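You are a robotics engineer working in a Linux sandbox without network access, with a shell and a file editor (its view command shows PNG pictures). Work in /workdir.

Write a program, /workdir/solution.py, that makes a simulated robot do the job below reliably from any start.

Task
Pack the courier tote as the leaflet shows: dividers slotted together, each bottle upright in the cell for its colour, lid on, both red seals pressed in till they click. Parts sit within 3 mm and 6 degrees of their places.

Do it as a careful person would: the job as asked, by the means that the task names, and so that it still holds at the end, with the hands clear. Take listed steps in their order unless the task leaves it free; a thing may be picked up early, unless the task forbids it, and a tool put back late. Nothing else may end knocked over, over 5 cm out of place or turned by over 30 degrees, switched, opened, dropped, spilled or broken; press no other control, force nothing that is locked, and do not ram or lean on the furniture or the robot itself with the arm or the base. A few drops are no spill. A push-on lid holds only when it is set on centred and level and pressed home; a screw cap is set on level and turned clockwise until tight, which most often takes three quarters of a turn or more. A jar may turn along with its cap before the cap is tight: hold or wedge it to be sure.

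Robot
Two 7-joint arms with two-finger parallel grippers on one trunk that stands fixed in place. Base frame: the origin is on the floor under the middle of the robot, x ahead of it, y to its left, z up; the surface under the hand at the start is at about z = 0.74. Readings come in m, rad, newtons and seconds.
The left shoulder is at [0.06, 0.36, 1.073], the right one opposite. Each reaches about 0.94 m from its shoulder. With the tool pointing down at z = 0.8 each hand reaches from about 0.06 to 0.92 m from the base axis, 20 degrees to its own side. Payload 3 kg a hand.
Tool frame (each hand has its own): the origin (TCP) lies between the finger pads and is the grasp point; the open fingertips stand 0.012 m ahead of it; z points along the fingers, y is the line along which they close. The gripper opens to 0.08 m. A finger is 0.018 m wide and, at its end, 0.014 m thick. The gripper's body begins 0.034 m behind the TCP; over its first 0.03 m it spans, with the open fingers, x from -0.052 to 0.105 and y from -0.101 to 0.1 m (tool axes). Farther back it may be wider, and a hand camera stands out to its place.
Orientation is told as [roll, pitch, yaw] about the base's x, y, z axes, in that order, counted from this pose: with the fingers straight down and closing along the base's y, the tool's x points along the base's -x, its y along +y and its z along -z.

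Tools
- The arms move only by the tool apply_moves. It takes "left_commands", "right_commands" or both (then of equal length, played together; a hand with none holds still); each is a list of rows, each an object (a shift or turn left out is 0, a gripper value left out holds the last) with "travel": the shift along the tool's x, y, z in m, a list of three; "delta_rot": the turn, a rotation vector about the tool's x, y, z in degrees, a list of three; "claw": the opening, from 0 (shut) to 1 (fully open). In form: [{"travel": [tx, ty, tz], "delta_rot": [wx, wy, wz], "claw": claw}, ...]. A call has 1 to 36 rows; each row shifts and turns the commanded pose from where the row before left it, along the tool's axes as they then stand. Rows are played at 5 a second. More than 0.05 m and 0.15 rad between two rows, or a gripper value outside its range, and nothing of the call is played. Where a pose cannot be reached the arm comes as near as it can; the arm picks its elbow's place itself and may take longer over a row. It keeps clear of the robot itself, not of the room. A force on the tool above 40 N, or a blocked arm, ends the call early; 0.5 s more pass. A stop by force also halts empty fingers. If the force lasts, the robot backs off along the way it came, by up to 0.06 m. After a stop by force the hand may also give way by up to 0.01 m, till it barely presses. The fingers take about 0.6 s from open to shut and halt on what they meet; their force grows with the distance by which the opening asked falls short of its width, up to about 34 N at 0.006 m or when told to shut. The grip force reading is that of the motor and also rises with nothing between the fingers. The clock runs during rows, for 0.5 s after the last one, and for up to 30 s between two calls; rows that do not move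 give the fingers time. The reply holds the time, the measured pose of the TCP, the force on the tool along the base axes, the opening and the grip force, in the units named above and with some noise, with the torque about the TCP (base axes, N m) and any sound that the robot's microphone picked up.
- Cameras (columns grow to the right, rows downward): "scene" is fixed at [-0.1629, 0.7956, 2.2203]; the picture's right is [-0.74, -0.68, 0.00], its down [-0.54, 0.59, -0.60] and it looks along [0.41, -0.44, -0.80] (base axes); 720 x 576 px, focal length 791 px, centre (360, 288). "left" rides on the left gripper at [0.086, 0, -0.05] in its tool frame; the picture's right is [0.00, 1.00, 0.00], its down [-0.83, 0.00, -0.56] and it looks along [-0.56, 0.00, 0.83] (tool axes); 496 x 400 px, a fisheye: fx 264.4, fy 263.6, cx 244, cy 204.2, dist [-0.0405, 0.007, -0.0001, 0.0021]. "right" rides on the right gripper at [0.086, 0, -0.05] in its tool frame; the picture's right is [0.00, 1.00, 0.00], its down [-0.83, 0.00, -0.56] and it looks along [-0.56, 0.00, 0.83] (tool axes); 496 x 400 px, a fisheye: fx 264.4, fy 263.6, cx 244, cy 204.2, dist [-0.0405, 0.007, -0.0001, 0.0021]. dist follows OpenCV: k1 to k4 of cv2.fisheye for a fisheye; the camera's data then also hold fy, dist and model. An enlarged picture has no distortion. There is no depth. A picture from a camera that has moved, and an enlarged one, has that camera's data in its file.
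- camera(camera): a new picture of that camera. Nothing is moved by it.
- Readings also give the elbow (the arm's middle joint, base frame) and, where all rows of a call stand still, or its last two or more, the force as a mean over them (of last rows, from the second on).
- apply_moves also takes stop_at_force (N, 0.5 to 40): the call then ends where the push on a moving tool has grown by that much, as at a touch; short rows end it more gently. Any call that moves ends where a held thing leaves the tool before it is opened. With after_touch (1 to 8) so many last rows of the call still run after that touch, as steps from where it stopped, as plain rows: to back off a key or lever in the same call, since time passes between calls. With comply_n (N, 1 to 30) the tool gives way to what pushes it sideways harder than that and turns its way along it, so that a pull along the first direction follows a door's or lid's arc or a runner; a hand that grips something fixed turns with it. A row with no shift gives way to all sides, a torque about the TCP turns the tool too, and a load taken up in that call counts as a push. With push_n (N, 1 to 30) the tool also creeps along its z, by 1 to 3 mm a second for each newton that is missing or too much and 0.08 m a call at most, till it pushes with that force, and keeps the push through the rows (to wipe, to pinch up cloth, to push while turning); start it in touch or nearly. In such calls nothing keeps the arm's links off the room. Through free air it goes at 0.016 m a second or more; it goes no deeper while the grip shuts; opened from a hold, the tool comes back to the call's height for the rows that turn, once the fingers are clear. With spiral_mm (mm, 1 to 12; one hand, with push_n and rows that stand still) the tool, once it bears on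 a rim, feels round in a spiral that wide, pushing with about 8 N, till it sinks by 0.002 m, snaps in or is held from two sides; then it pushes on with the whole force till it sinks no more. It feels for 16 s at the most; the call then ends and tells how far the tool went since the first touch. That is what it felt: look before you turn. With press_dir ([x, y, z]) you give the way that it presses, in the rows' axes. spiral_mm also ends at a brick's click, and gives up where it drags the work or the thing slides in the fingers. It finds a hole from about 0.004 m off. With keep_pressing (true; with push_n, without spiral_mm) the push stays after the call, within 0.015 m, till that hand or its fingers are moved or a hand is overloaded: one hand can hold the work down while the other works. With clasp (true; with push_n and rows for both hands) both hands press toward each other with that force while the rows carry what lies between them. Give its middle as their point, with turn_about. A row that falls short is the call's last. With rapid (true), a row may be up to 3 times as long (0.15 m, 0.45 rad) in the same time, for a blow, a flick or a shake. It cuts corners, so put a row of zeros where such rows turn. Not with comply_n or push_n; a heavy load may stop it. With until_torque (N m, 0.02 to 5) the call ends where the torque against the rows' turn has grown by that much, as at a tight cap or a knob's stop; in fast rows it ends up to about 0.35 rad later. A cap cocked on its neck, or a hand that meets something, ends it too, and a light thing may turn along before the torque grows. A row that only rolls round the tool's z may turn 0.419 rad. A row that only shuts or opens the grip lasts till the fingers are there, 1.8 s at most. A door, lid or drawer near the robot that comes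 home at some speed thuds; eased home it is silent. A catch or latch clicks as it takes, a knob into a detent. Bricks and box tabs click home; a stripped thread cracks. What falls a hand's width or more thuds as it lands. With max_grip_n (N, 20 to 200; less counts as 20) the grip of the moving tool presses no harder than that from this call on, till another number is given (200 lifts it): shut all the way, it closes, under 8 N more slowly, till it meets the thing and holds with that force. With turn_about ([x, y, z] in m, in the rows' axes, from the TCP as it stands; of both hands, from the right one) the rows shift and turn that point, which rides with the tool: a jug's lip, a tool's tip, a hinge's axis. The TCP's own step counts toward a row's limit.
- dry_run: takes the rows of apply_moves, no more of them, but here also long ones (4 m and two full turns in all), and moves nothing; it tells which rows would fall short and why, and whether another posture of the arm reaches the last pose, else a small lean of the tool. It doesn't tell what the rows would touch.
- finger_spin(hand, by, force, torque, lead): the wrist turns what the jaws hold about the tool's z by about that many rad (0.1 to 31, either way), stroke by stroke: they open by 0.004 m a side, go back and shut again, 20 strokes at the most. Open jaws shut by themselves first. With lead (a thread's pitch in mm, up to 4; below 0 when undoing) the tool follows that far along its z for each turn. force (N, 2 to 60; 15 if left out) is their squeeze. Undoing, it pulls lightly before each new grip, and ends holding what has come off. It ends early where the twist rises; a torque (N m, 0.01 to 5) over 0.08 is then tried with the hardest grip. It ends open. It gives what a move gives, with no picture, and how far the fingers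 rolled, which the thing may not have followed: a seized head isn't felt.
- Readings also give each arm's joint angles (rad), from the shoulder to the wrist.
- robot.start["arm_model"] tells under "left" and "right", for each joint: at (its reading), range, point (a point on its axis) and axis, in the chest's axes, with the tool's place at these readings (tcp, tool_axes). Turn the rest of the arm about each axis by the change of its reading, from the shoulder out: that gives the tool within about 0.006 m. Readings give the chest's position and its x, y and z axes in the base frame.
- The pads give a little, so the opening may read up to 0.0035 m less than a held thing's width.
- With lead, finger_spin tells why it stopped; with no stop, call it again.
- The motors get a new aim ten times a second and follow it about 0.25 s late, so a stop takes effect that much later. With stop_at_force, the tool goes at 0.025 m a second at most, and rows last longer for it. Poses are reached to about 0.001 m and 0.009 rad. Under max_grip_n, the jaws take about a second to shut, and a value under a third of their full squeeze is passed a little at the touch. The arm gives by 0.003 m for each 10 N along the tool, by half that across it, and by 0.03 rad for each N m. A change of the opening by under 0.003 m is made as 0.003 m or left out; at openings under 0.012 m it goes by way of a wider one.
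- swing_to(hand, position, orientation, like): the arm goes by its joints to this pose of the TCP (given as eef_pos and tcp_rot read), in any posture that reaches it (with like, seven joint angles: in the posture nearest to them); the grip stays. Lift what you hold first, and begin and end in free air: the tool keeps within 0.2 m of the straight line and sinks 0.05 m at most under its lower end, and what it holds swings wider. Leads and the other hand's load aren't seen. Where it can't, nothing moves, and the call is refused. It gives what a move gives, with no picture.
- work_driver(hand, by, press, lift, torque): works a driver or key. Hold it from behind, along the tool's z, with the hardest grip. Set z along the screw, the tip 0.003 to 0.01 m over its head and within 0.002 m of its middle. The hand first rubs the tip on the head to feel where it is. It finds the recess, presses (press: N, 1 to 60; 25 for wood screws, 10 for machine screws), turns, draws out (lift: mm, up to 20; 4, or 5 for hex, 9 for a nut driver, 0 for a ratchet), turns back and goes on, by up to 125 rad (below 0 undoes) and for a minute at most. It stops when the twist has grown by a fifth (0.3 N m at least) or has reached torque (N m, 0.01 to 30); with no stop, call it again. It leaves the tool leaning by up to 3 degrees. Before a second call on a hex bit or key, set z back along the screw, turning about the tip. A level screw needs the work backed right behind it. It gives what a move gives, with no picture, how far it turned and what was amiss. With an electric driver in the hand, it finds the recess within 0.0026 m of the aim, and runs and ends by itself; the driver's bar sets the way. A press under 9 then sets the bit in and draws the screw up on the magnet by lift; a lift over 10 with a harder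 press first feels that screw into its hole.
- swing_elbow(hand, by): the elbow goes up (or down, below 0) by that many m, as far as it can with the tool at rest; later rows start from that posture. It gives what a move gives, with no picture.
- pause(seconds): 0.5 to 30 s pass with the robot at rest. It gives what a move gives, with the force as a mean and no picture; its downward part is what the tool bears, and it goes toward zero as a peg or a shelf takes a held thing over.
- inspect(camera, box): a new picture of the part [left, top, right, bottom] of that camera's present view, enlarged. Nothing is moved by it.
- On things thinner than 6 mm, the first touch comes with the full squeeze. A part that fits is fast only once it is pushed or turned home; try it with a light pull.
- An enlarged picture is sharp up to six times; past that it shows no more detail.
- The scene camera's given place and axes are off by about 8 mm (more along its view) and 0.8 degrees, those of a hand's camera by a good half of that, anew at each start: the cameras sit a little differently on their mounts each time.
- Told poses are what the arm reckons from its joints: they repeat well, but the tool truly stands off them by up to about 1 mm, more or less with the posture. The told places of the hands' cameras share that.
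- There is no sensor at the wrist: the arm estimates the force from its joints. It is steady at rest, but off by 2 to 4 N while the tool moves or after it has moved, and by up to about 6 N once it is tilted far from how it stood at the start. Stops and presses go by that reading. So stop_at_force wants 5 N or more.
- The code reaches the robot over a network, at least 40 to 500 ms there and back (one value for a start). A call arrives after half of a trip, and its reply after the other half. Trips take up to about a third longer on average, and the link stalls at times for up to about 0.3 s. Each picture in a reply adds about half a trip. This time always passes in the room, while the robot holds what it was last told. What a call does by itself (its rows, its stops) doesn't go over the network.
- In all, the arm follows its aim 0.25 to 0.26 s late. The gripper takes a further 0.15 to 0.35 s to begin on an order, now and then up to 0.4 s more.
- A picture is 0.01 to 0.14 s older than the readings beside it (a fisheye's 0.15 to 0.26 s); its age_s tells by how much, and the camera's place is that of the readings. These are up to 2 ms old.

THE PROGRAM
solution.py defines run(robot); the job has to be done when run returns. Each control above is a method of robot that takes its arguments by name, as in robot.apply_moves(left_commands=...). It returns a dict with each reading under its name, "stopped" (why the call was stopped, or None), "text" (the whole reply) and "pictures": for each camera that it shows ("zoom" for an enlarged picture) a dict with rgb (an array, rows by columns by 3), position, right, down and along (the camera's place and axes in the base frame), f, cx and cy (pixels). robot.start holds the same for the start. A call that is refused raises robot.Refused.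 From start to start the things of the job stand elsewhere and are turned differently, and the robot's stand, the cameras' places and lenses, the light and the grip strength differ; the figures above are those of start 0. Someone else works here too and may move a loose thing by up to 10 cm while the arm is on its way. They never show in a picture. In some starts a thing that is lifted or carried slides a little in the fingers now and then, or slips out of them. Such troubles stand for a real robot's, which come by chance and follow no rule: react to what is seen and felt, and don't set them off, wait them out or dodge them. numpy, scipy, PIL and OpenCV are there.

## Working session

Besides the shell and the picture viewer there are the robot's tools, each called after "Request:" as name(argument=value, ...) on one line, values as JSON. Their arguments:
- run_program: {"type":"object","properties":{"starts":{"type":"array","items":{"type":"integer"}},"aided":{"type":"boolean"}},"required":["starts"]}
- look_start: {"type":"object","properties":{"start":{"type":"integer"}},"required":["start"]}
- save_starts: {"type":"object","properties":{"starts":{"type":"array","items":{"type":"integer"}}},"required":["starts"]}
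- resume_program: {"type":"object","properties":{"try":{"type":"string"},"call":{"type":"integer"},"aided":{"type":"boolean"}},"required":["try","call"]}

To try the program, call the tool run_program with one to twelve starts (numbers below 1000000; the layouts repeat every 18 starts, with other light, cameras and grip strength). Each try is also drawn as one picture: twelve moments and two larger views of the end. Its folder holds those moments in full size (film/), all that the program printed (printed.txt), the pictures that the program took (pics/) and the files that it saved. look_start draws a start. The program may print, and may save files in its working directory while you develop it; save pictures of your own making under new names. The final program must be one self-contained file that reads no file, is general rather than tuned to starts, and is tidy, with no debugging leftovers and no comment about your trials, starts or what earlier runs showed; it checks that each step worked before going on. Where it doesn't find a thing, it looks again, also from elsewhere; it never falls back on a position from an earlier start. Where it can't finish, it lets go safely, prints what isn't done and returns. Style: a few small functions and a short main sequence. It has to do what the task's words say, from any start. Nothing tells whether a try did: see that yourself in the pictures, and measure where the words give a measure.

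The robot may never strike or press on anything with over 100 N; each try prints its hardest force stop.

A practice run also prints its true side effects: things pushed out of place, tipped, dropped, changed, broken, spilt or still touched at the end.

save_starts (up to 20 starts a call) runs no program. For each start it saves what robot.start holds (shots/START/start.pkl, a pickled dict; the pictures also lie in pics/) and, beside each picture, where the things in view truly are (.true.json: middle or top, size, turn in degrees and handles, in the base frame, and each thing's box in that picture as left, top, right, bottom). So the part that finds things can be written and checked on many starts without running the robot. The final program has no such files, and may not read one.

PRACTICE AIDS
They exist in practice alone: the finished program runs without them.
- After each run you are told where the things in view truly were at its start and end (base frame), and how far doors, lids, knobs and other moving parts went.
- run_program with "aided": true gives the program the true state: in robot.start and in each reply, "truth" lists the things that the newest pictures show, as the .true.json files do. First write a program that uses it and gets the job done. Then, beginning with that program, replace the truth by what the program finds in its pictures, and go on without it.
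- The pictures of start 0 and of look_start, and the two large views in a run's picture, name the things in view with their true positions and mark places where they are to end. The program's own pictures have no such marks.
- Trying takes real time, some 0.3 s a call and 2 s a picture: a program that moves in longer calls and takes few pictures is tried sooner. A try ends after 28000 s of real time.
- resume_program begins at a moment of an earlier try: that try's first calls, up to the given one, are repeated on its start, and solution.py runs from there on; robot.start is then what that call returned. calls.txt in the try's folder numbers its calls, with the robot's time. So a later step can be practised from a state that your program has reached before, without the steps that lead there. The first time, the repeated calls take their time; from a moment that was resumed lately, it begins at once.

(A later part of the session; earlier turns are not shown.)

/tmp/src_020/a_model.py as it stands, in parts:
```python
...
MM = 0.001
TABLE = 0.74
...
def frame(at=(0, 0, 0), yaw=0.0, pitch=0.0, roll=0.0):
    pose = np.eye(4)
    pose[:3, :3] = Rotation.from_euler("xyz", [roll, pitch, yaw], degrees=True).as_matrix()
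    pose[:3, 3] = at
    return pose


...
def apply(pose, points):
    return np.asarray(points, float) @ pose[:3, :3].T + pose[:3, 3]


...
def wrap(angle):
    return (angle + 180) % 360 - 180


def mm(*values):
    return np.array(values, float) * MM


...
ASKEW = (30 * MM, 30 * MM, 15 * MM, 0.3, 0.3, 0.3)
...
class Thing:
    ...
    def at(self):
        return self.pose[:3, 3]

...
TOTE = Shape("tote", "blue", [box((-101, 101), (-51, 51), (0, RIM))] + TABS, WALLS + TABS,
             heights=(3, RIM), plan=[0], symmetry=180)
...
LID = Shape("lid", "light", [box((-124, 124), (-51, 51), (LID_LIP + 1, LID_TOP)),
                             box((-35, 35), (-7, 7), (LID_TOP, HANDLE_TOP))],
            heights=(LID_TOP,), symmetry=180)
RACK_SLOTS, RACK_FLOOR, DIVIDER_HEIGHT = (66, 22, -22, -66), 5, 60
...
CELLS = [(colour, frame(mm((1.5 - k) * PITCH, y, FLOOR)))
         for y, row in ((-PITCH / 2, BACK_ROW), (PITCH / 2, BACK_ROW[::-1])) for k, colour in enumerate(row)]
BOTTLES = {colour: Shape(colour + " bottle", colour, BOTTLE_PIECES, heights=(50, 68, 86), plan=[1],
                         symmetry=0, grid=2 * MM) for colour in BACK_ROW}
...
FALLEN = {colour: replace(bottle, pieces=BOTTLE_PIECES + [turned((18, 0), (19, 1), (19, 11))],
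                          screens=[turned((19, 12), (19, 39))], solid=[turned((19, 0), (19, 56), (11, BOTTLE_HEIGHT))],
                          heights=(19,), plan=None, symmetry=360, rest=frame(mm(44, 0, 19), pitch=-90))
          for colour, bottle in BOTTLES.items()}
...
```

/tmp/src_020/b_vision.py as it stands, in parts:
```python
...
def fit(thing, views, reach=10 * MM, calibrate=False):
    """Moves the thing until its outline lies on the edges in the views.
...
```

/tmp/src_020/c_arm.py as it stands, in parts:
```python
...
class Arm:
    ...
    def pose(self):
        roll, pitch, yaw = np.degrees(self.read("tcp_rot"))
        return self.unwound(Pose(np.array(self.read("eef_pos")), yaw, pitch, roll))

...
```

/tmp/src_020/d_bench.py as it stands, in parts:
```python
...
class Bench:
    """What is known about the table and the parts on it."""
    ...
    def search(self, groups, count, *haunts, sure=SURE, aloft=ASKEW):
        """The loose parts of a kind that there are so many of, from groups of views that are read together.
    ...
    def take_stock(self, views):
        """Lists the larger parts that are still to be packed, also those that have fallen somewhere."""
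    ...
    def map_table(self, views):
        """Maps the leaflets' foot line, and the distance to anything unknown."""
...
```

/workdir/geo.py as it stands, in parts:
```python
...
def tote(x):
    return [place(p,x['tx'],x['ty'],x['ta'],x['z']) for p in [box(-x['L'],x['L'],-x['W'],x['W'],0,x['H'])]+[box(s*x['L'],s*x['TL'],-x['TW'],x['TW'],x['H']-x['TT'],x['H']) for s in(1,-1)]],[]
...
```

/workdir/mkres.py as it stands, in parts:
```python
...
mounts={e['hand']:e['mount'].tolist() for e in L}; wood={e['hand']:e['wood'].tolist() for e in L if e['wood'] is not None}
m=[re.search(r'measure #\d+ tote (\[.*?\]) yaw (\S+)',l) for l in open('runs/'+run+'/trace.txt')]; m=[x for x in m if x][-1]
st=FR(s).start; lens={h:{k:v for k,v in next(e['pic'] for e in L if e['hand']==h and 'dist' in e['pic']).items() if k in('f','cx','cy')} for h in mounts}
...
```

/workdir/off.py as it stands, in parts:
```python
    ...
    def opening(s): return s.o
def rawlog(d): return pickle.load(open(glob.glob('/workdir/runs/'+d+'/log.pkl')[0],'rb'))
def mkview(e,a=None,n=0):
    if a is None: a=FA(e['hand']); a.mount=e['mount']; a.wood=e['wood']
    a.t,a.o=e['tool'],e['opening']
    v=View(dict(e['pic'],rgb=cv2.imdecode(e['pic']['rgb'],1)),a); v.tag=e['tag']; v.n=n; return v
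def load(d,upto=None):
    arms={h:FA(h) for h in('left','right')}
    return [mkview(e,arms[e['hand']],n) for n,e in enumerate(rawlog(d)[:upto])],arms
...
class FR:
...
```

```bash
cd /workdir && grep -v joints runs/021_start55/trace.txt | cut -c1-260 | head -90
```

```text
 616.2 stock [('rack', [0.516, 0.227, 0.753], 0.96), ('lid', [0.755, -0.03, 0.757], 1.0), ('pink bottle', [0.35, -0.084, 0.804], 0.92), ('purple bottle', [0.417, -0.284, 0.804], 1.0), ('orange bottle', [0.518, -0.376, 0.804], 0.98), ('seal', [0.746, 0.159, 0.7
 616.2 ===== call 59 pack_bottle ()
 616.2 cell orange [0.025 0.025]
 616.2 plan right orange bottle score 4.00 [518.3, -376.4, 829.0] y0.0 p0.0 r0.0 -> [578.6, -22.1, 833.0] y13.7 p0.0 r0.0
 636.0 measure #29 orange bottle [517.2, -376.0, 740.0] yaw 0.00 moved [-1.0, 0.4, 0.0] 0.00 seen 0.96 TRUE orange bottle [518.0, -376.0, 783.0] yaw -9.0 tilt 0 z [0.74, 0.827]
 641.5 measure #30 orange bottle [517.3, -376.0, 740.0] yaw 0.00 moved [0.0, 0.1, 0.0] 0.00 seen 0.93 TRUE orange bottle [518.0, -376.0, 783.0] yaw -9.0 tilt 0 z [0.74, 0.827]
 648.0 gripped #31 [516.6, -375.7, 828.3] y0.0 p-0.2 r-0.2 w 20.7 expect [517.2, -375.8, 803.5] top 827.0 TRUE orange bottle [518.0, -376.0, 783.0] yaw -8.0 tilt 0 z [0.74, 0.827]
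 656.0   call 77 apply_moves stopped: None ['heard: thud']
 656.0 ##### dropped 10 62 0.0
 656.0 NOTE test drop
 711.4 swung right [-0.25, -0.389, -0.354, 2.539, -0.159, 0.972, -0.489]
 733.5 stock [('rack', [0.515, 0.227, 0.753], 0.97), ('lid', [0.755, -0.03, 0.757], 1.01), ('pink bottle', [0.349, -0.084, 0.804], 0.9), ('purple bottle', [0.417, -0.284, 0.804], 1.0), ('orange bottle', [0.487, -0.057, 0.759], 0.56), ('seal', [0.746, 0.159, 0.
 733.5 ===== call 136 pack_bottle ()
 733.5 cell orange [0.025 0.025]
 733.5 plan left orange bottle score 3.97 [452.6, -69.4, 761.8] y14.2 p20.0 r-0.0 -> [388.0, 84.0, 761.8] y-45.0 p20.0 r-0.0
 760.4 measure #62 orange bottle [530.0, -49.3, 759.0] yaw 13.71 moved [1.8, 1.0, 0.0] -0.51 seen 0.80 TRUE orange bottle [488.0, -60.0, 759.0] yaw -78.0 tilt 90 z [0.737, 0.781]
 766.5 measure #63 orange bottle [530.1, -49.3, 759.0] yaw 13.70 moved [0.1, -0.1, 0.0] -0.01 seen 0.70 TRUE orange bottle [488.0, -60.0, 759.0] yaw -78.0 tilt 90 z [0.737, 0.781]
 772.9 gripped #64 [454.0, -67.7, 761.4] y13.7 p19.7 r0.2 w 21.0 expect [488.8, -56.0, 759.0] top 778.0 TRUE orange bottle [488.0, -59.0, 759.0] yaw -78.0 tilt 90 z [0.737, 0.78]
 781.6 brought #65 [387.7, 84.3, 811.3] y-44.9 p19.7 r0.4 w 21.0 expect [415.1, 56.8, 808.9] top 827.9 TRUE orange bottle [412.0, 60.0, 809.0] yaw -137.0 tilt 90 z [0.787, 0.831]
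 787.7   call 157 apply_moves stopped: stopped in row 5 (left hand): the force on the tool changed by as much as was asked; the commanded pose now li []
 787.7 lowered off [0.9, 0.1, -0.1] [0.02, -0.11, -0.11] F [0.9, 2.0, -0.5]
 791.1 plan right orange bottle score 4.07 [385.3, 86.7, 761.5] y135.0 p35.0 r0.0 -> [604.0, -326.5, 821.7] y90.0 p-55.0 r0.0
 802.3 measure #66 orange bottle [443.8, 29.7, 759.0] yaw -44.99 moved [0.7, 0.8, 0.0] 0.01 seen 0.81 TRUE orange bottle [413.0, 59.0, 759.0] yaw -136.0 tilt 90 z [0.737, 0.781]
 808.7 measure #67 orange bottle [443.7, 29.6, 759.0] yaw -45.05 moved [-0.2, -0.1, 0.0] -0.06 seen 0.83 TRUE orange bottle [413.0, 59.0, 759.0] yaw -136.0 tilt 90 z [0.737, 0.781]
 815.2 gripped #68 [385.7, 87.8, 761.5] y134.8 p34.8 r-0.1 w 21.0 expect [415.8, 57.6, 759.0] top 778.0 TRUE orange bottle [413.0, 60.0, 759.0] yaw -137.0 tilt 90 z [0.737, 0.781]
 824.8 brought #69 [604.2, -327.3, 873.7] y90.1 p-54.9 r-0.4 w 21.0 expect [604.4, -325.1, 835.0] top 878.6 TRUE orange bottle [604.0, -325.0, 834.0] yaw -99.0 tilt 1 z [0.79, 0.877]
 831.3   call 181 apply_moves stopped: stopped in row 5 (right hand): the force on the tool changed by as much as was asked; the commanded pose now l []
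 831.3 lowered off [0.1, -0.4, 1.7] [0.13, -0.01, 0.23] F [-0.3, 0.1, 1.2]
 834.5 plan right orange bottle score 4.30 [604.0, -324.0, 829.0] y-0.0 p0.0 r0.0 -> [578.5, -22.2, 833.0] y13.7 p0.0 r0.0
 841.5 measure #70 orange bottle [602.2, -324.8, 740.0] yaw -90.00 moved [-1.8, -0.8, 0.0] 0.00 seen 0.96 TRUE orange bottle [602.0, -324.0, 783.0] yaw -99.0 tilt 0 z [0.74, 0.827]
 847.2 measure #71 orange bottle [602.3, -324.7, 740.0] yaw -90.00 moved [0.0, 0.2, 0.0] 0.00 seen 0.94 TRUE orange bottle [602.0, -324.0, 783.0] yaw -99.0 tilt 0 z [0.74, 0.827]
 854.0 gripped #72 [602.5, -325.2, 829.6] y-0.1 p0.2 r-0.3 w 20.7 expect [602.3, -325.4, 803.5] top 827.1 TRUE orange bottle [602.0, -325.0, 784.0] yaw -99.0 tilt 0 z [0.74, 0.827]
 861.9 ##### dropped -40 12 0.0
 861.9 NOTE test drop
 933.0 stock [('rack', [0.516, 0.227, 0.753], 0.97), ('lid', [0.755, -0.03, 0.757], 1.0), ('pink bottle', [0.35, -0.084, 0.804], 0.92), ('purple bottle', [0.417, -0.284, 0.804], 1.0), ('orange bottle', [0.735, -0.07, 0.804], 0.59), ('seal', [0.713, 0.334, 0.74
 933.0 ===== call 261 pack_bottle ()
 933.0 cell orange [0.025 0.025]
 933.0 plan right orange bottle score 4.00 [735.3, -70.2, 829.0] y15.0 p0.0 r0.0 -> [578.6, -22.0, 833.0] y13.8 p0.0 r0.0
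 958.0 measure #105 orange bottle [735.3, -70.2, 740.0] yaw 0.00 moved [0.0, 0.0, 0.0] 0.00 seen 0.00 TRUE orange bottle [639.0, -58.0, 787.0] yaw 163.0 tilt 0 z [0.744, 0.831]
 958.0 NOTE the orange bottle is not where it was
1025.2 stock [('rack', [0.516, 0.227, 0.753], 0.97), ('lid', [0.755, -0.03, 0.757], 1.0), ('pink bottle', [0.349, -0.084, 0.804], 0.97), ('purple bottle', [0.417, -0.284, 0.804], 1.02), ('orange bottle', [0.739, -0.62, 0.759], 0.8), ('seal', [0.746, 0.159, 0.7
1025.2 ===== call 324 pack_bottle ()
1025.2 cell orange [0.025 0.025]
1025.2 plan right orange bottle score 4.57 [740.9, -616.4, 762.0] y21.0 p0.0 r0.0 -> [604.0, -324.0, 762.0] y-0.0 p0.0 r0.0
1056.2 measure #138 orange bottle [690.4, -609.5, 759.0] yaw -178.12 moved [-9.5, 22.7, 0.0] -19.14 seen 0.09 TRUE orange bottle [606.0, -82.0, 847.0] yaw -85.0 tilt 0 z [0.804, 0.891]
1056.2 NOTE the orange bottle is not where it was
1126.5 stock [('rack', [0.516, 0.227, 0.753], 0.97), ('lid', [0.755, -0.03, 0.757], 1.0), ('pink bottle', [0.35, -0.084, 0.804], 0.94), ('purple bottle', [0.418, -0.284, 0.804], 1.0), ('orange bottle', [0.603, -0.076, 0.852], 0.58), ('seal', [0.713, 0.334, 0.7
1126.5 ===== call 386 pack_bottle ()
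1126.5 plan left orange bottle score 4.65 [611.2, -104.6, 878.6] y-78.0 p-37.2 r-1.0 -> [377.0, 60.0, 762.0] y-180.0 p0.0 r0.0
1157.9 measure #170 orange bottle [595.0, -40.6, 842.3] yaw 104.32 moved [-3.6, 4.3, 13.9] 2.34 seen 0.49 TRUE orange bottle [606.0, -82.0, 847.0] yaw -85.0 tilt 0 z [0.804, 0.891]
1164.7 measure #171 orange bottle [594.6, -41.1, 841.6] yaw 104.58 moved [-0.3, -0.5, -0.7] 0.26 seen 0.33 TRUE orange bottle [606.0, -82.0, 847.0] yaw -85.0 tilt 0 z [0.804, 0.891]
1164.7 NOTE the orange bottle is not where it was
1237.6 stock [('rack', [0.515, 0.227, 0.753], 0.97), ('lid', [0.755, -0.03, 0.757], 1.03), ('pink bottle', [0.35, -0.084, 0.804], 0.88), ('purple bottle', [0.417, -0.284, 0.804], 1.0), ('orange bottle', [0.736, -0.591, 0.759], 0.66), ('seal', [0.746, 0.159, 0.
1237.6 ===== call 453 pack_bottle ()
1237.6 cell orange [0.025 0.025]
1237.6 plan right orange bottle score 4.57 [738.0, -595.2, 762.0] y-17.7 p0.0 r0.0 -> [604.0, -324.0, 762.0] y-0.0 p0.0 r0.0
1272.5 measure #203 orange bottle [692.4, -589.0, 759.0] yaw 164.06 moved [-3.7, -7.3, 0.0] 1.81 seen 0.08 TRUE orange bottle [606.0, -82.0, 847.0] yaw -85.0 tilt 0 z [0.804, 0.891]
1272.5 NOTE the orange bottle is not where it was
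1323.7 swung right [-0.248, -0.384, -0.354, 2.534, -0.161, 0.974, -0.489]
1344.6 stock [('rack', [0.516, 0.227, 0.753], 1.0), ('lid', [0.755, -0.03, 0.757], 1.01), ('pink bottle', [0.35, -0.084, 0.804], 0.96), ('purple bottle', [0.417, -0.284, 0.804], 1.0), ('orange bottle', [0.645, -0.174, 0.804], 0.53), ('seal', [0.746, 0.158, 0.7
1344.6 ===== call 517 pack_bottle ()
1344.6 cell orange [0.025 0.025]
1344.6 plan right orange bottle score 3.30 [646.1, -178.4, 829.0] y105.0 p0.0 r0.0 -> [573.8, -23.3, 833.0] y13.7 p0.0 r0.0
1374.2 measure #236 orange bottle [644.8, -173.6, 740.0] yaw 0.00 moved [0.0, 0.0, 0.0] 0.00 seen 0.00 TRUE orange bottle [639.0, -58.0, 787.0] yaw 163.0 tilt 0 z [0.744, 0.831]
1374.2 NOTE the orange bottle is not where it was
1443.5 stock [('rack', [0.516, 0.227, 0.753], 0.96), ('lid', [0.755, -0.03, 0.757], 1.01), ('pink bottle', [0.35, -0.084, 0.804], 0.98), ('purple bottle', [0.417, -0.284, 0.804], 1.0), ('orange bottle', [0.601, -0.076, 0.852], 0.64), ('seal', [0.746, 0.159, 0.
1443.5 ===== call 581 pack_bottle ()
1443.5 plan left orange bottle score 3.97 [612.9, -106.9, 874.8] y-70.4 p-30.2 r41.5 -> [377.0, 60.0, 762.0] y-180.0 p0.0 r0.0
1478.6 measure #270 orange bottle [589.3, -44.1, 847.1] yaw 112.48 moved [-2.9, -1.1, 14.1] 2.86 seen 0.50 TRUE orange bottle [606.0, -82.0, 847.0] yaw -85.0 tilt 0 z [0.804, 0.891]
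1485.3 measure #271 orange bottle [591.1, -49.0, 840.5] yaw 112.51 moved [1.8, -4.8, -6.7] 0.03 seen 0.28 TRUE orange bottle [606.0, -82.0, 847.0] yaw -85.0 tilt 0 z [0.804, 0.891]
1485.3 NOTE the orange bottle is not where it was
1561.0 stock [('rack', [0.516, 0.227, 0.753], 0.98), ('lid', [0.755, -0.03, 0.757], 1.0), ('pink bottle', [0.35, -0.083, 0.804], 0.9), ('purple bottle', [0.417, -0.284, 0.804], 1.0), ('orange bottle', [0.616, -0.03, 0.808], 0.52), ('seal', [0.714, 0.334, 0.748
1561.0 ===== call 652 pack_bottle ()
1561.0 cell orange [0.025 0.025]
1579.8 measure #307 tote [609.1, -40.1, 740.0] yaw 103.71 moved [0.3, 0.2, 0.0] -0.04 seen 0.78 TRUE courier tote [609.0, -40.0, 789.0] yaw 104.0 tilt 0 z [0.74, 0.838]
1579.8 measure #307 orange bottle [606.9, -33.1, 744.0] yaw -0.04 moved [-9.7, -3.4, 0.0] 0.00 seen 0.03 TRUE orange bottle [639.0, -58.0, 787.0] yaw 163.0 tilt 0 z [0.744, 0.831]
1579.8 NOTE the orange bottle is not where it was
1649.7 stock [('rack', [0.516, 0.227, 0.753], 0.97), ('lid', [0.755, -0.03, 0.757], 1.0), ('pink bottle', [0.35, -0.084, 0.804], 0.98), ('purple bottle', [0.417, -0.284, 0.804], 1.05), ('orange bottle', [0.745, -0.608, 0.757], 0.82), ('seal', [0.746, 0.159, 0.
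1649.7 ===== call 713 pack_bottle ()
1649.7 cell orange [0.025 0.025]
1649.7 plan right orange bottle score 4.57 [748.1, -605.3, 763.8] y55.2 p-18.0 r-7.4 -> [604.0, -324.0, 762.0] y-0.0 p0.0 r0.0
1685.7 measure #339 orange bottle [695.6, -691.0, 856.4] yaw -130.30 moved [-29.4, -51.9, 109.1] -5.47 seen 0.57 TRUE orange bottle [606.0, -82.0, 847.0] yaw -85.0 tilt 0 z [0.804, 0.891]
1692.5 measure #340 orange bottle [695.0, -692.3, 858.3] yaw -129.43 moved [-0.6, -1.4, 1.9] 0.87 seen 0.33 TRUE orange bottle [606.0, -82.0, 847.0] yaw -85.0 tilt 0 z [0.804, 0.891]
1692.5 NOTE the orange bottle is not where it was
1761.7 stock [('rack', [0.516, 0.227, 0.753], 0.97), ('lid', [0.755, -0.03, 0.757], 1.0), ('pink bottle', [0.35, -0.084, 0.804], 0.94), ('purple bottle', [0.418, -0.284, 0.804], 1.0), ('orange bottle', [0.623, -0.113, 0.808], 0.7), ('seal', [0.714, 0.334, 0.74
1761.7 ===== call 778 pack_bottle ()
1761.7 cell orange [0.025 0.025]
1778.3 measure #370 tote [609.2, -40.1, 740.0] yaw 103.70 moved [0.3, 0.4, 0.0] -0.05 seen 0.77 TRUE courier tote [609.0, -40.0, 789.0] yaw 104.0 tilt 0 z [0.74, 0.838]
1778.3 measure #370 orange bottle [633.1, -120.7, 744.0] yaw -0.05 moved [9.5, -8.3, 0.0] 0.00 seen 0.31 TRUE orange bottle [639.0, -58.0, 787.0] yaw 163.0 tilt 0 z [0.744, 0.831]
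1778.3 NOTE the orange bottle is not where it was
```

View /workdir/runs/021_start55/film.png

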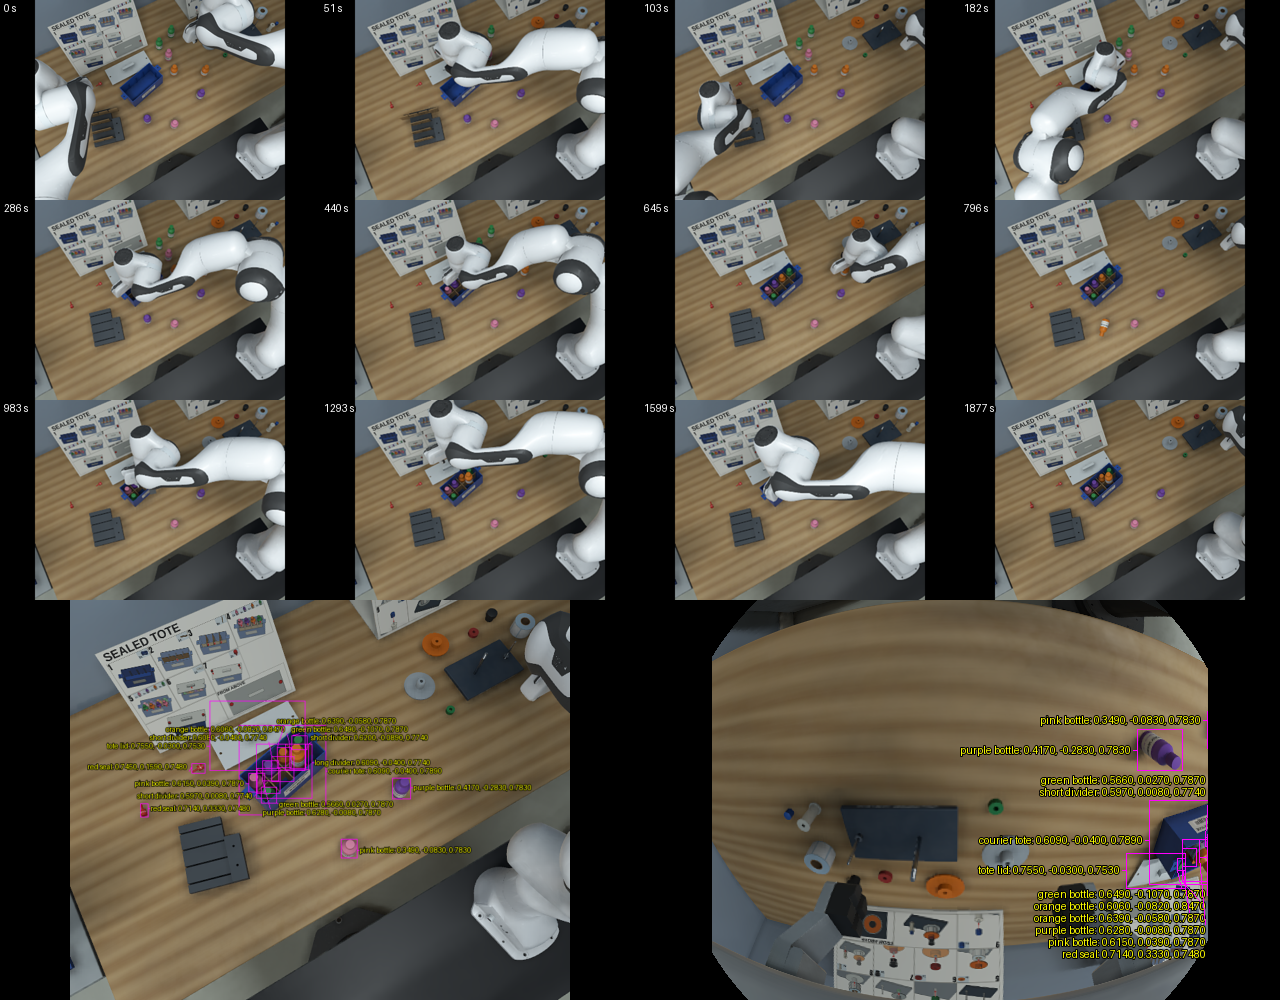

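```bash
cd /workdir && cat t33.py cells.py show.py; ls runs/021_start55; for r in runs/01[2-5]_start*; do grep -H -B1 -A3 "left the tool" $r/trace.txt | grep -E "left the tool|stock" | cut -c1-60; done | head -60
```

```text
from off import *
exec(open('src/e_steps.py').read())
def note(kind,*a):
    if kind=='plan': print('  plan',a[0].arm.name,'%.2f'%a[0].score,np.round(a[1].numbers(),3),np.round(a[2].numbers(),3))
    else: print(kind,*a)
def state(run,t0,t1,tote,done):
    L=rawlog(run); vs=[mkview(e,n=n) for n,e in enumerate(L) if t0<e['t']<=t1]; sv=[v for v in vs if 'dist' in v.lens]
    b=Bench(FR(int(run.split('start')[1]))); b.calibrated=True; b.tote=Thing(TOTE,frame((*tote[:2],TABLE),tote[2]))
    parts=[(LONG_DIVIDER,frame(mm(0,0,FLOOR)))]+[(SHORT_DIVIDER,frame(mm(x,0,FLOOR),90)) for x in(-50,0,50)]+[(BOTTLES[c],seat) for c,seat in CELLS]+[(LID,frame(mm(0,0,92)))]+[(SEAL,frame(mm(113,0,109)))]
    b.seats=[Thing(*p) for p in parts[:done]]; b.slots=list(RACK_SLOTS[done:])
    b.overview=lambda yaw:(sv,[v for v in vs if 'dist' not in v.lens]); t=time.time(); b.survey(0); print('survey',time.time()-t,len(sv),len(vs))
    print([(t.shape.name,np.round(t.middle,3).tolist(),round(t.seen,2)) for t in b.loose])
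    return b,sv
Arm.can_follow=lambda s,p:True; Arm.travel=Arm.grip=lambda s,p:None; Arm.feel=lambda s,p,**k:False
if __name__=='__main__':
    t1=float(next(l for l in open('runs/016_start40/trace.txt') if ' stock ' in l).split()[0])
    b,sv=state('016_start40',0,t1,(0.536,0.001,69),14)
    cv2.imwrite('v/b.png',mapim(b)); sheet([draw(v) for v in sv],sc=0.7)
    t=time.time(); print(pull_tote(b,b.of(UPENDED)[0]),time.time()-t)
    pickle.dump((b.tote,b.loose,b.seats,b.room,b.back),open('/tmp/b40.pkl','wb'))
from off import *
allv=[]
for d in sorted(glob.glob('/workdir/runs/%s_start*'%sys.argv[1]),key=lambda s:int(s.split('start')[1])):
    L=rawlog(d.split('/')[-1]); best=None
    for e in L:
        tote=[x for x in e['truth'] if 'courier' in x['name']]
        if not tote: continue
        b=[x for x in e['truth'] if 'bottle' in x['name'] and abs(x['centre'][2]-0.787)<0.002 and np.linalg.norm(np.subtract(x['centre'],tote[0]['centre']))<0.1]
        dv=[x for x in e['truth'] if 'divider' in x['name'] and np.linalg.norm(np.subtract(x['centre'],tote[0]['centre']))<0.07]
        if best is None or len(b)>=len(best[1]): best=(tote[0],b,dv)
    t,b,dv=best; 
    inv=np.linalg.inv(frame(t['centre'],t['yaw'])); o=[]
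    for x in b:
        p=apply(inv,x['centre'])[:2]*1000; c=(np.floor(p/50)+.5)*50; o.append('%s%s(%.1f,%.1f)'%('*' if np.linalg.norm(p-c)>2.2 else '',x['name'][:2],*(p-c))); allv.append(np.linalg.norm(p-c))
    print(d.split('/')[-1],' '.join(o))
print(len(allv),np.percentile(allv,[50,75,90,97,100]).round(1))
from off import *
# python3 show.py run cols scale n...
L=rawlog(sys.argv[1]); sheet([draw(mkview(L[int(n)],n=int(n))) for n in sys.argv[4:]],cols=int(sys.argv[2]),sc=float(sys.argv[3]))
bench1058.pkl
bench1166.pkl
bench1274.pkl
bench1376.pkl
bench1487.pkl
bench1582.pkl
bench1694.pkl
bench1780.pkl
bench1871.pkl
bench659.pkl
bench865.pkl
bench959.pkl
calls.txt
film
film.png
log.pkl
pics
printed.txt
solution.py
trace.txt
runs/014_start24/trace.txt: 389.1   call 245 apply_moves sto
runs/014_start24/trace.txt- 433.3 stock [('rack', [0.675, 0.
runs/014_start37/trace.txt: 371.7   call 247 apply_moves sto
runs/014_start37/trace.txt- 408.5 stock [('rack', [0.513, 0.
runs/014_start37/trace.txt: 529.2   call 366 apply_moves sto
runs/014_start37/trace.txt- 566.6 stock [('rack', [0.513, 0.
runs/014_start40/trace.txt: 384.9   call 218 apply_moves sto
runs/014_start40/trace.txt- 433.2 stock [('rack', [0.675, 0.
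runs/014_start40/trace.txt: 609.4   call 353 apply_moves sto
runs/014_start40/trace.txt- 657.4 stock [('rack', [0.675, 0.
runs/014_start40/trace.txt: 698.0   call 408 apply_moves sto
runs/014_start40/trace.txt- 746.3 stock [('rack', [0.675, 0.
runs/014_start40/trace.txt: 985.6   call 586 apply_moves sto
runs/014_start40/trace.txt-1036.9 stock [('rack', [0.675, 0.
runs/014_start44/trace.txt: 380.8   call 248 apply_moves sto
runs/014_start44/trace.txt- 419.0 stock [('rack', [0.63, 0.2
runs/014_start51/trace.txt: 301.0   call 188 apply_moves sto
runs/014_start51/trace.txt- 341.6 stock [('rack', [0.647, 0.
runs/015_start36/trace.txt: 956.1   call 575 apply_moves sto
runs/015_start37/trace.txt: 542.6   call 368 apply_moves sto
runs/015_start40/trace.txt: 548.7   call 314 apply_moves sto
runs/015_start40/trace.txt:1209.1   call 688 apply_moves sto
runs/015_start44/trace.txt: 583.5   call 397 apply_moves sto
runs/015_start44/trace.txt: 653.5   call 451 apply_moves sto
runs/015_start51/trace.txt: 384.9   call 247 apply_moves sto
runs/015_start51/trace.txt: 682.5   call 454 apply_moves sto
runs/015_start52/trace.txt: 294.8   call 188 apply_moves stogrep: runs/012_start30/trace.txt: No such file or directory
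grep: runs/013_start30/trace.txt: No such file or directory
```

```bash
cd /workdir && ls runs/*/bench*.pkl | cut -d/ -f2 | uniq -c; grep -c NOTE runs/01[1-9]*/trace.txt | grep -v ":0"; python3 - <<'E'
from off import *
L=rawlog('021_start55'); print(L[100]['truth'][:2])
E
```

```text
     18 019_start36
      7 020_start36
     12 021_start55
runs/011_start19/trace.txt:9
runs/011_start20/trace.txt:5
runs/011_start21/trace.txt:3
runs/011_start23/trace.txt:3
runs/011_start24/trace.txt:5
runs/011_start25/trace.txt:3
runs/011_start26/trace.txt:2
runs/011_start28/trace.txt:1
runs/011_start29/trace.txt:9
runs/011_start30/trace.txt:11
runs/011_start35/trace.txt:3
runs/014_start20/trace.txt:8
runs/014_start24/trace.txt:8
runs/014_start29/trace.txt:1
runs/014_start30/trace.txt:8
runs/014_start36/trace.txt:3
runs/014_start37/trace.txt:11
runs/014_start40/trace.txt:12
runs/014_start44/trace.txt:8
runs/014_start49/trace.txt:1
runs/014_start51/trace.txt:8
runs/015_start20/trace.txt:1
runs/015_start36/trace.txt:15
runs/015_start37/trace.txt:3
runs/015_start40/trace.txt:13
runs/015_start44/trace.txt:3
runs/015_start51/trace.txt:2
runs/015_start52/trace.txt:1
runs/016_start40/trace.txt:12
runs/017_start40/trace.txt:1
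runs/018_start36/trace.txt:2
runs/019_start36/trace.txt:18
[{'name': 'courier tote', 'centre': [0.609, -0.04, 0.789], 'size': [0.248, 0.102, 0.098], 'yaw': 104.0, 'tilt': 0, 'foot_top_z': [0.74, 0.838]}, {'name': 'long divider', 'centre': [0.609, -0.04, 0.774], 'size': [0.194, 0.003, 0.06], 'yaw': -76.0, 'tilt': 0, 'foot_top_z': [0.744, 0.804]}]
```

```bash
cd /workdir && mkdir -p /tmp/sv && cat > mksv.py <<'E'
from off import *
import re
for d in sorted(sum([glob.glob('/workdir/runs/%s_start*'%r) for r in sys.argv[1:]],[])):
    run=d.split('/')[-1]
    if not os.path.exists(d+'/trace.txt') or not os.path.exists(d+'/log.pkl'): continue
    L=None; t0=None; last=None
    for l in open(d+'/trace.txt'):
        if ' NOTE ' in l: t0=float(l.split()[0])
        m=re.search(r'measure #\d+ tote (\[.*?\]) yaw (\S+)',l)
        if m: yaw=float(m[2])
        if ' stock ' in l and t0 is not None:
            t1=float(l.split()[0]); L=L or rawlog(run)
            E=[e for e in L if t0+3<e['t']<=t1 and 'dist' in e['pic'] and e['opening']>0.07 and e['tool'][2,3]>0.95]
            T={}
            for e in E:
                for t in e['truth']:
                    if not any(t['name']==o['name'] and np.linalg.norm(np.subtract(t['centre'],o['centre']))<0.012 for o in T.values()): T[len(T)]=t
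            key=sorted((t['name'],tuple(np.round(t['centre'],2))) for t in T.values() if 'bottle' in t['name'] or 'lid' in t['name'])
            if T and (key!=last or run.startswith('021')): pickle.dump((E,list(T.values())),open('/tmp/sv/%s_%d.pkl'%(run,t1),'wb')); print(run,t1,len(E))
            last=key
E
python3 mksv.py 011 014 015 021 | wc -l
cat > tstock.py <<'E'
from off import *
from multiprocessing import Pool
def one(f):
    E,T=pickle.load(open(f,'rb')); vs=[mkview(e) for e in E]; b=Bench(FR(int(f.split('start')[1].split('_')[0]))); b.calibrated=True
    t=next(t for t in T if 'courier' in t['name']); b.tote=Thing(TOTE,frame((*t['centre'][:2],TABLE),90+wrap(2*(t['yaw']-90))/2))
    lid=[t for t in T if 'lid' in t['name'] and abs(t['centre'][2]-0.845)<0.004]
    if lid: return f,None
    fit(b.tote,vs,4*MM); want=[]
    n=sum('divider' in t['name'] and np.linalg.norm(t['centre'][:2]-b.tote.at[:2])<0.07 for t in T); b.slots=list(RACK_SLOTS[n:])
    for t in T:
        if 'bottle' in t['name']:
            s=[seat for c,seat in CELLS if c in t['name'] and np.linalg.norm(apply(b.tote.pose@seat,mm(0,0,43.5))-t['centre'])<0.008]
            if s: b.seats.append(Thing(BOTTLES[t['name'].split()[0]],s[0]))
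            else: want.append(t)
        if 'lid' in t['name']: want.append(t)
    b.map_table(vs) if 0 else None
    t0=time.process_time(); b.take_stock(vs); out=['%.0fs %dv'%(time.process_time()-t0,len(vs))]
    for th in b.loose:
        if 'bottle' not in th.shape.name and th.shape is not LID: continue
        c=apply(th.pose,mm(0,0,43.5 if th.shape is not LID else 13.5)); w=[t for t in want if th.shape.name in t['name'] and np.linalg.norm(c-t['centre'])<0.012]
        kind='F' if th.shape in FALLEN.values() else 'U'; s='%s %s%s %s %.2f'%(th.shape.name[:6],kind,'a'*(th.spread is ASKEW),np.round(c,3).tolist(),th.seen)
        if not w: out.append('FALSE '+s)
        else:
            want.remove(w[0])
            if th.shape is not LID and (w[0]['tilt']>30)!=(kind=='F'): out.append('KIND '+s)
            elif th.seen<0.8 or kind=='F' or c[2]>0.786 or th.spread is ASKEW: out.append('ok '+s)
    out+=['MISSED %s %s tilt %s'%(t['name'],t['centre'],t['tilt']) for t in want]
    return f,out
if __name__=='__main__':
    cv2.setNumThreads(1)
    with Pool(2) as p:
        for f,o in p.imap(one,sorted(glob.glob('/tmp/sv/%s*.pkl'%(sys.argv[1] if len(sys.argv)>1 else '')))):
            if o: print(f[8:-4],' | '.join(o),flush=True)
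E
time OMP_NUM_THREADS=1 python3 tstock.py > /tmp/stock_old.txt; cut -c1-260 /tmp/stock_old.txt
```

```text
65
011_start19_360 9s 8v
011_start19_871 5s 8v
011_start20_436 9s 8v
011_start20_729 9s 8v
011_start20_929 11s 9v | ok orange F [0.493, 0.146, 0.759] 0.52
011_start21_356 9s 8v
011_start23_1078 5s 9v
011_start23_791 7s 8v
011_start23_967 5s 8v
011_start24_361 9s 8v
011_start25_335 9s 8v
011_start29_1074 5s 8v
011_start29_344 9s 8v
011_start29_634 8s 8v
011_start30_715 6s 8v
011_start30_908 5s 8v
011_start35_372 10s 9v
011_start35_563 9s 8v
011_start35_744 9s 8v
014_start24_433 13s 9v | ok orange F [0.68, 0.098, 0.759] 0.79
014_start37_408 8s 8v
014_start37_566 8s 8v
014_start40_1036 5s 8v
014_start40_433 8s 8v
014_start40_657 8s 8v
014_start40_746 7s 8v
014_start44_419 11s 9v | ok orange F [0.532, -0.395, 0.759] 0.75
014_start51_341 10s 8v | ok pink b F [0.654, -0.236, 0.759] 0.61
015_start37_586 8s 8v | ok purple F [0.406, -0.234, 0.759] 0.82
015_start40_599 8s 8v
015_start44_622 5s 8v
015_start44_690 7s 8v | ok pink b F [0.671, -0.399, 0.759] 0.66
015_start51_426 7s 8v
015_start51_724 7s 8v | ok pink b F [0.643, -0.305, 0.759] 0.82
015_start52_341 7s 8v
021_start55_1025 13s 12v | FALSE orange F [0.74, -0.617, 0.759] 0.80 | MISSED orange bottle [0.606, -0.082, 0.847] tilt 0
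021_start55_1126 18s 12v | KIND orange Fa [0.606, -0.079, 0.855] 0.58
021_start55_1237 13s 12v | FALSE orange F [0.738, -0.595, 0.759] 0.66 | MISSED orange bottle [0.606, -0.082, 0.847] tilt 0
021_start55_1344 14s 12v | FALSE orange U [0.645, -0.174, 0.784] 0.53 | MISSED orange bottle [0.606, -0.082, 0.847] tilt 0
021_start55_1443 17s 12v | KIND orange Fa [0.605, -0.078, 0.855] 0.64
021_start55_1561 13s 12v | FALSE orange U [0.616, -0.03, 0.788] 0.52 | MISSED orange bottle [0.606, -0.082, 0.847] tilt 0
021_start55_1649 18s 12v | FALSE orange Fa [0.749, -0.605, 0.761] 0.82 | MISSED orange bottle [0.606, -0.082, 0.847] tilt 0
021_start55_1761 14s 12v | FALSE orange U [0.623, -0.113, 0.788] 0.70 | MISSED orange bottle [0.606, -0.082, 0.847] tilt 0
021_start55_1850 15s 12v | FALSE orange U [0.618, -0.116, 0.788] 0.56 | MISSED orange bottle [0.606, -0.082, 0.847] tilt 0
021_start55_733 13s 12v | ok orange F [0.486, -0.061, 0.759] 0.56
021_start55_933 14s 12v | FALSE orange U [0.735, -0.07, 0.784] 0.59 | MISSED orange bottle [0.606, -0.082, 0.847] tilt 0
real	3m59.359s
user	7m39.778s
sys	0m1.222s
```

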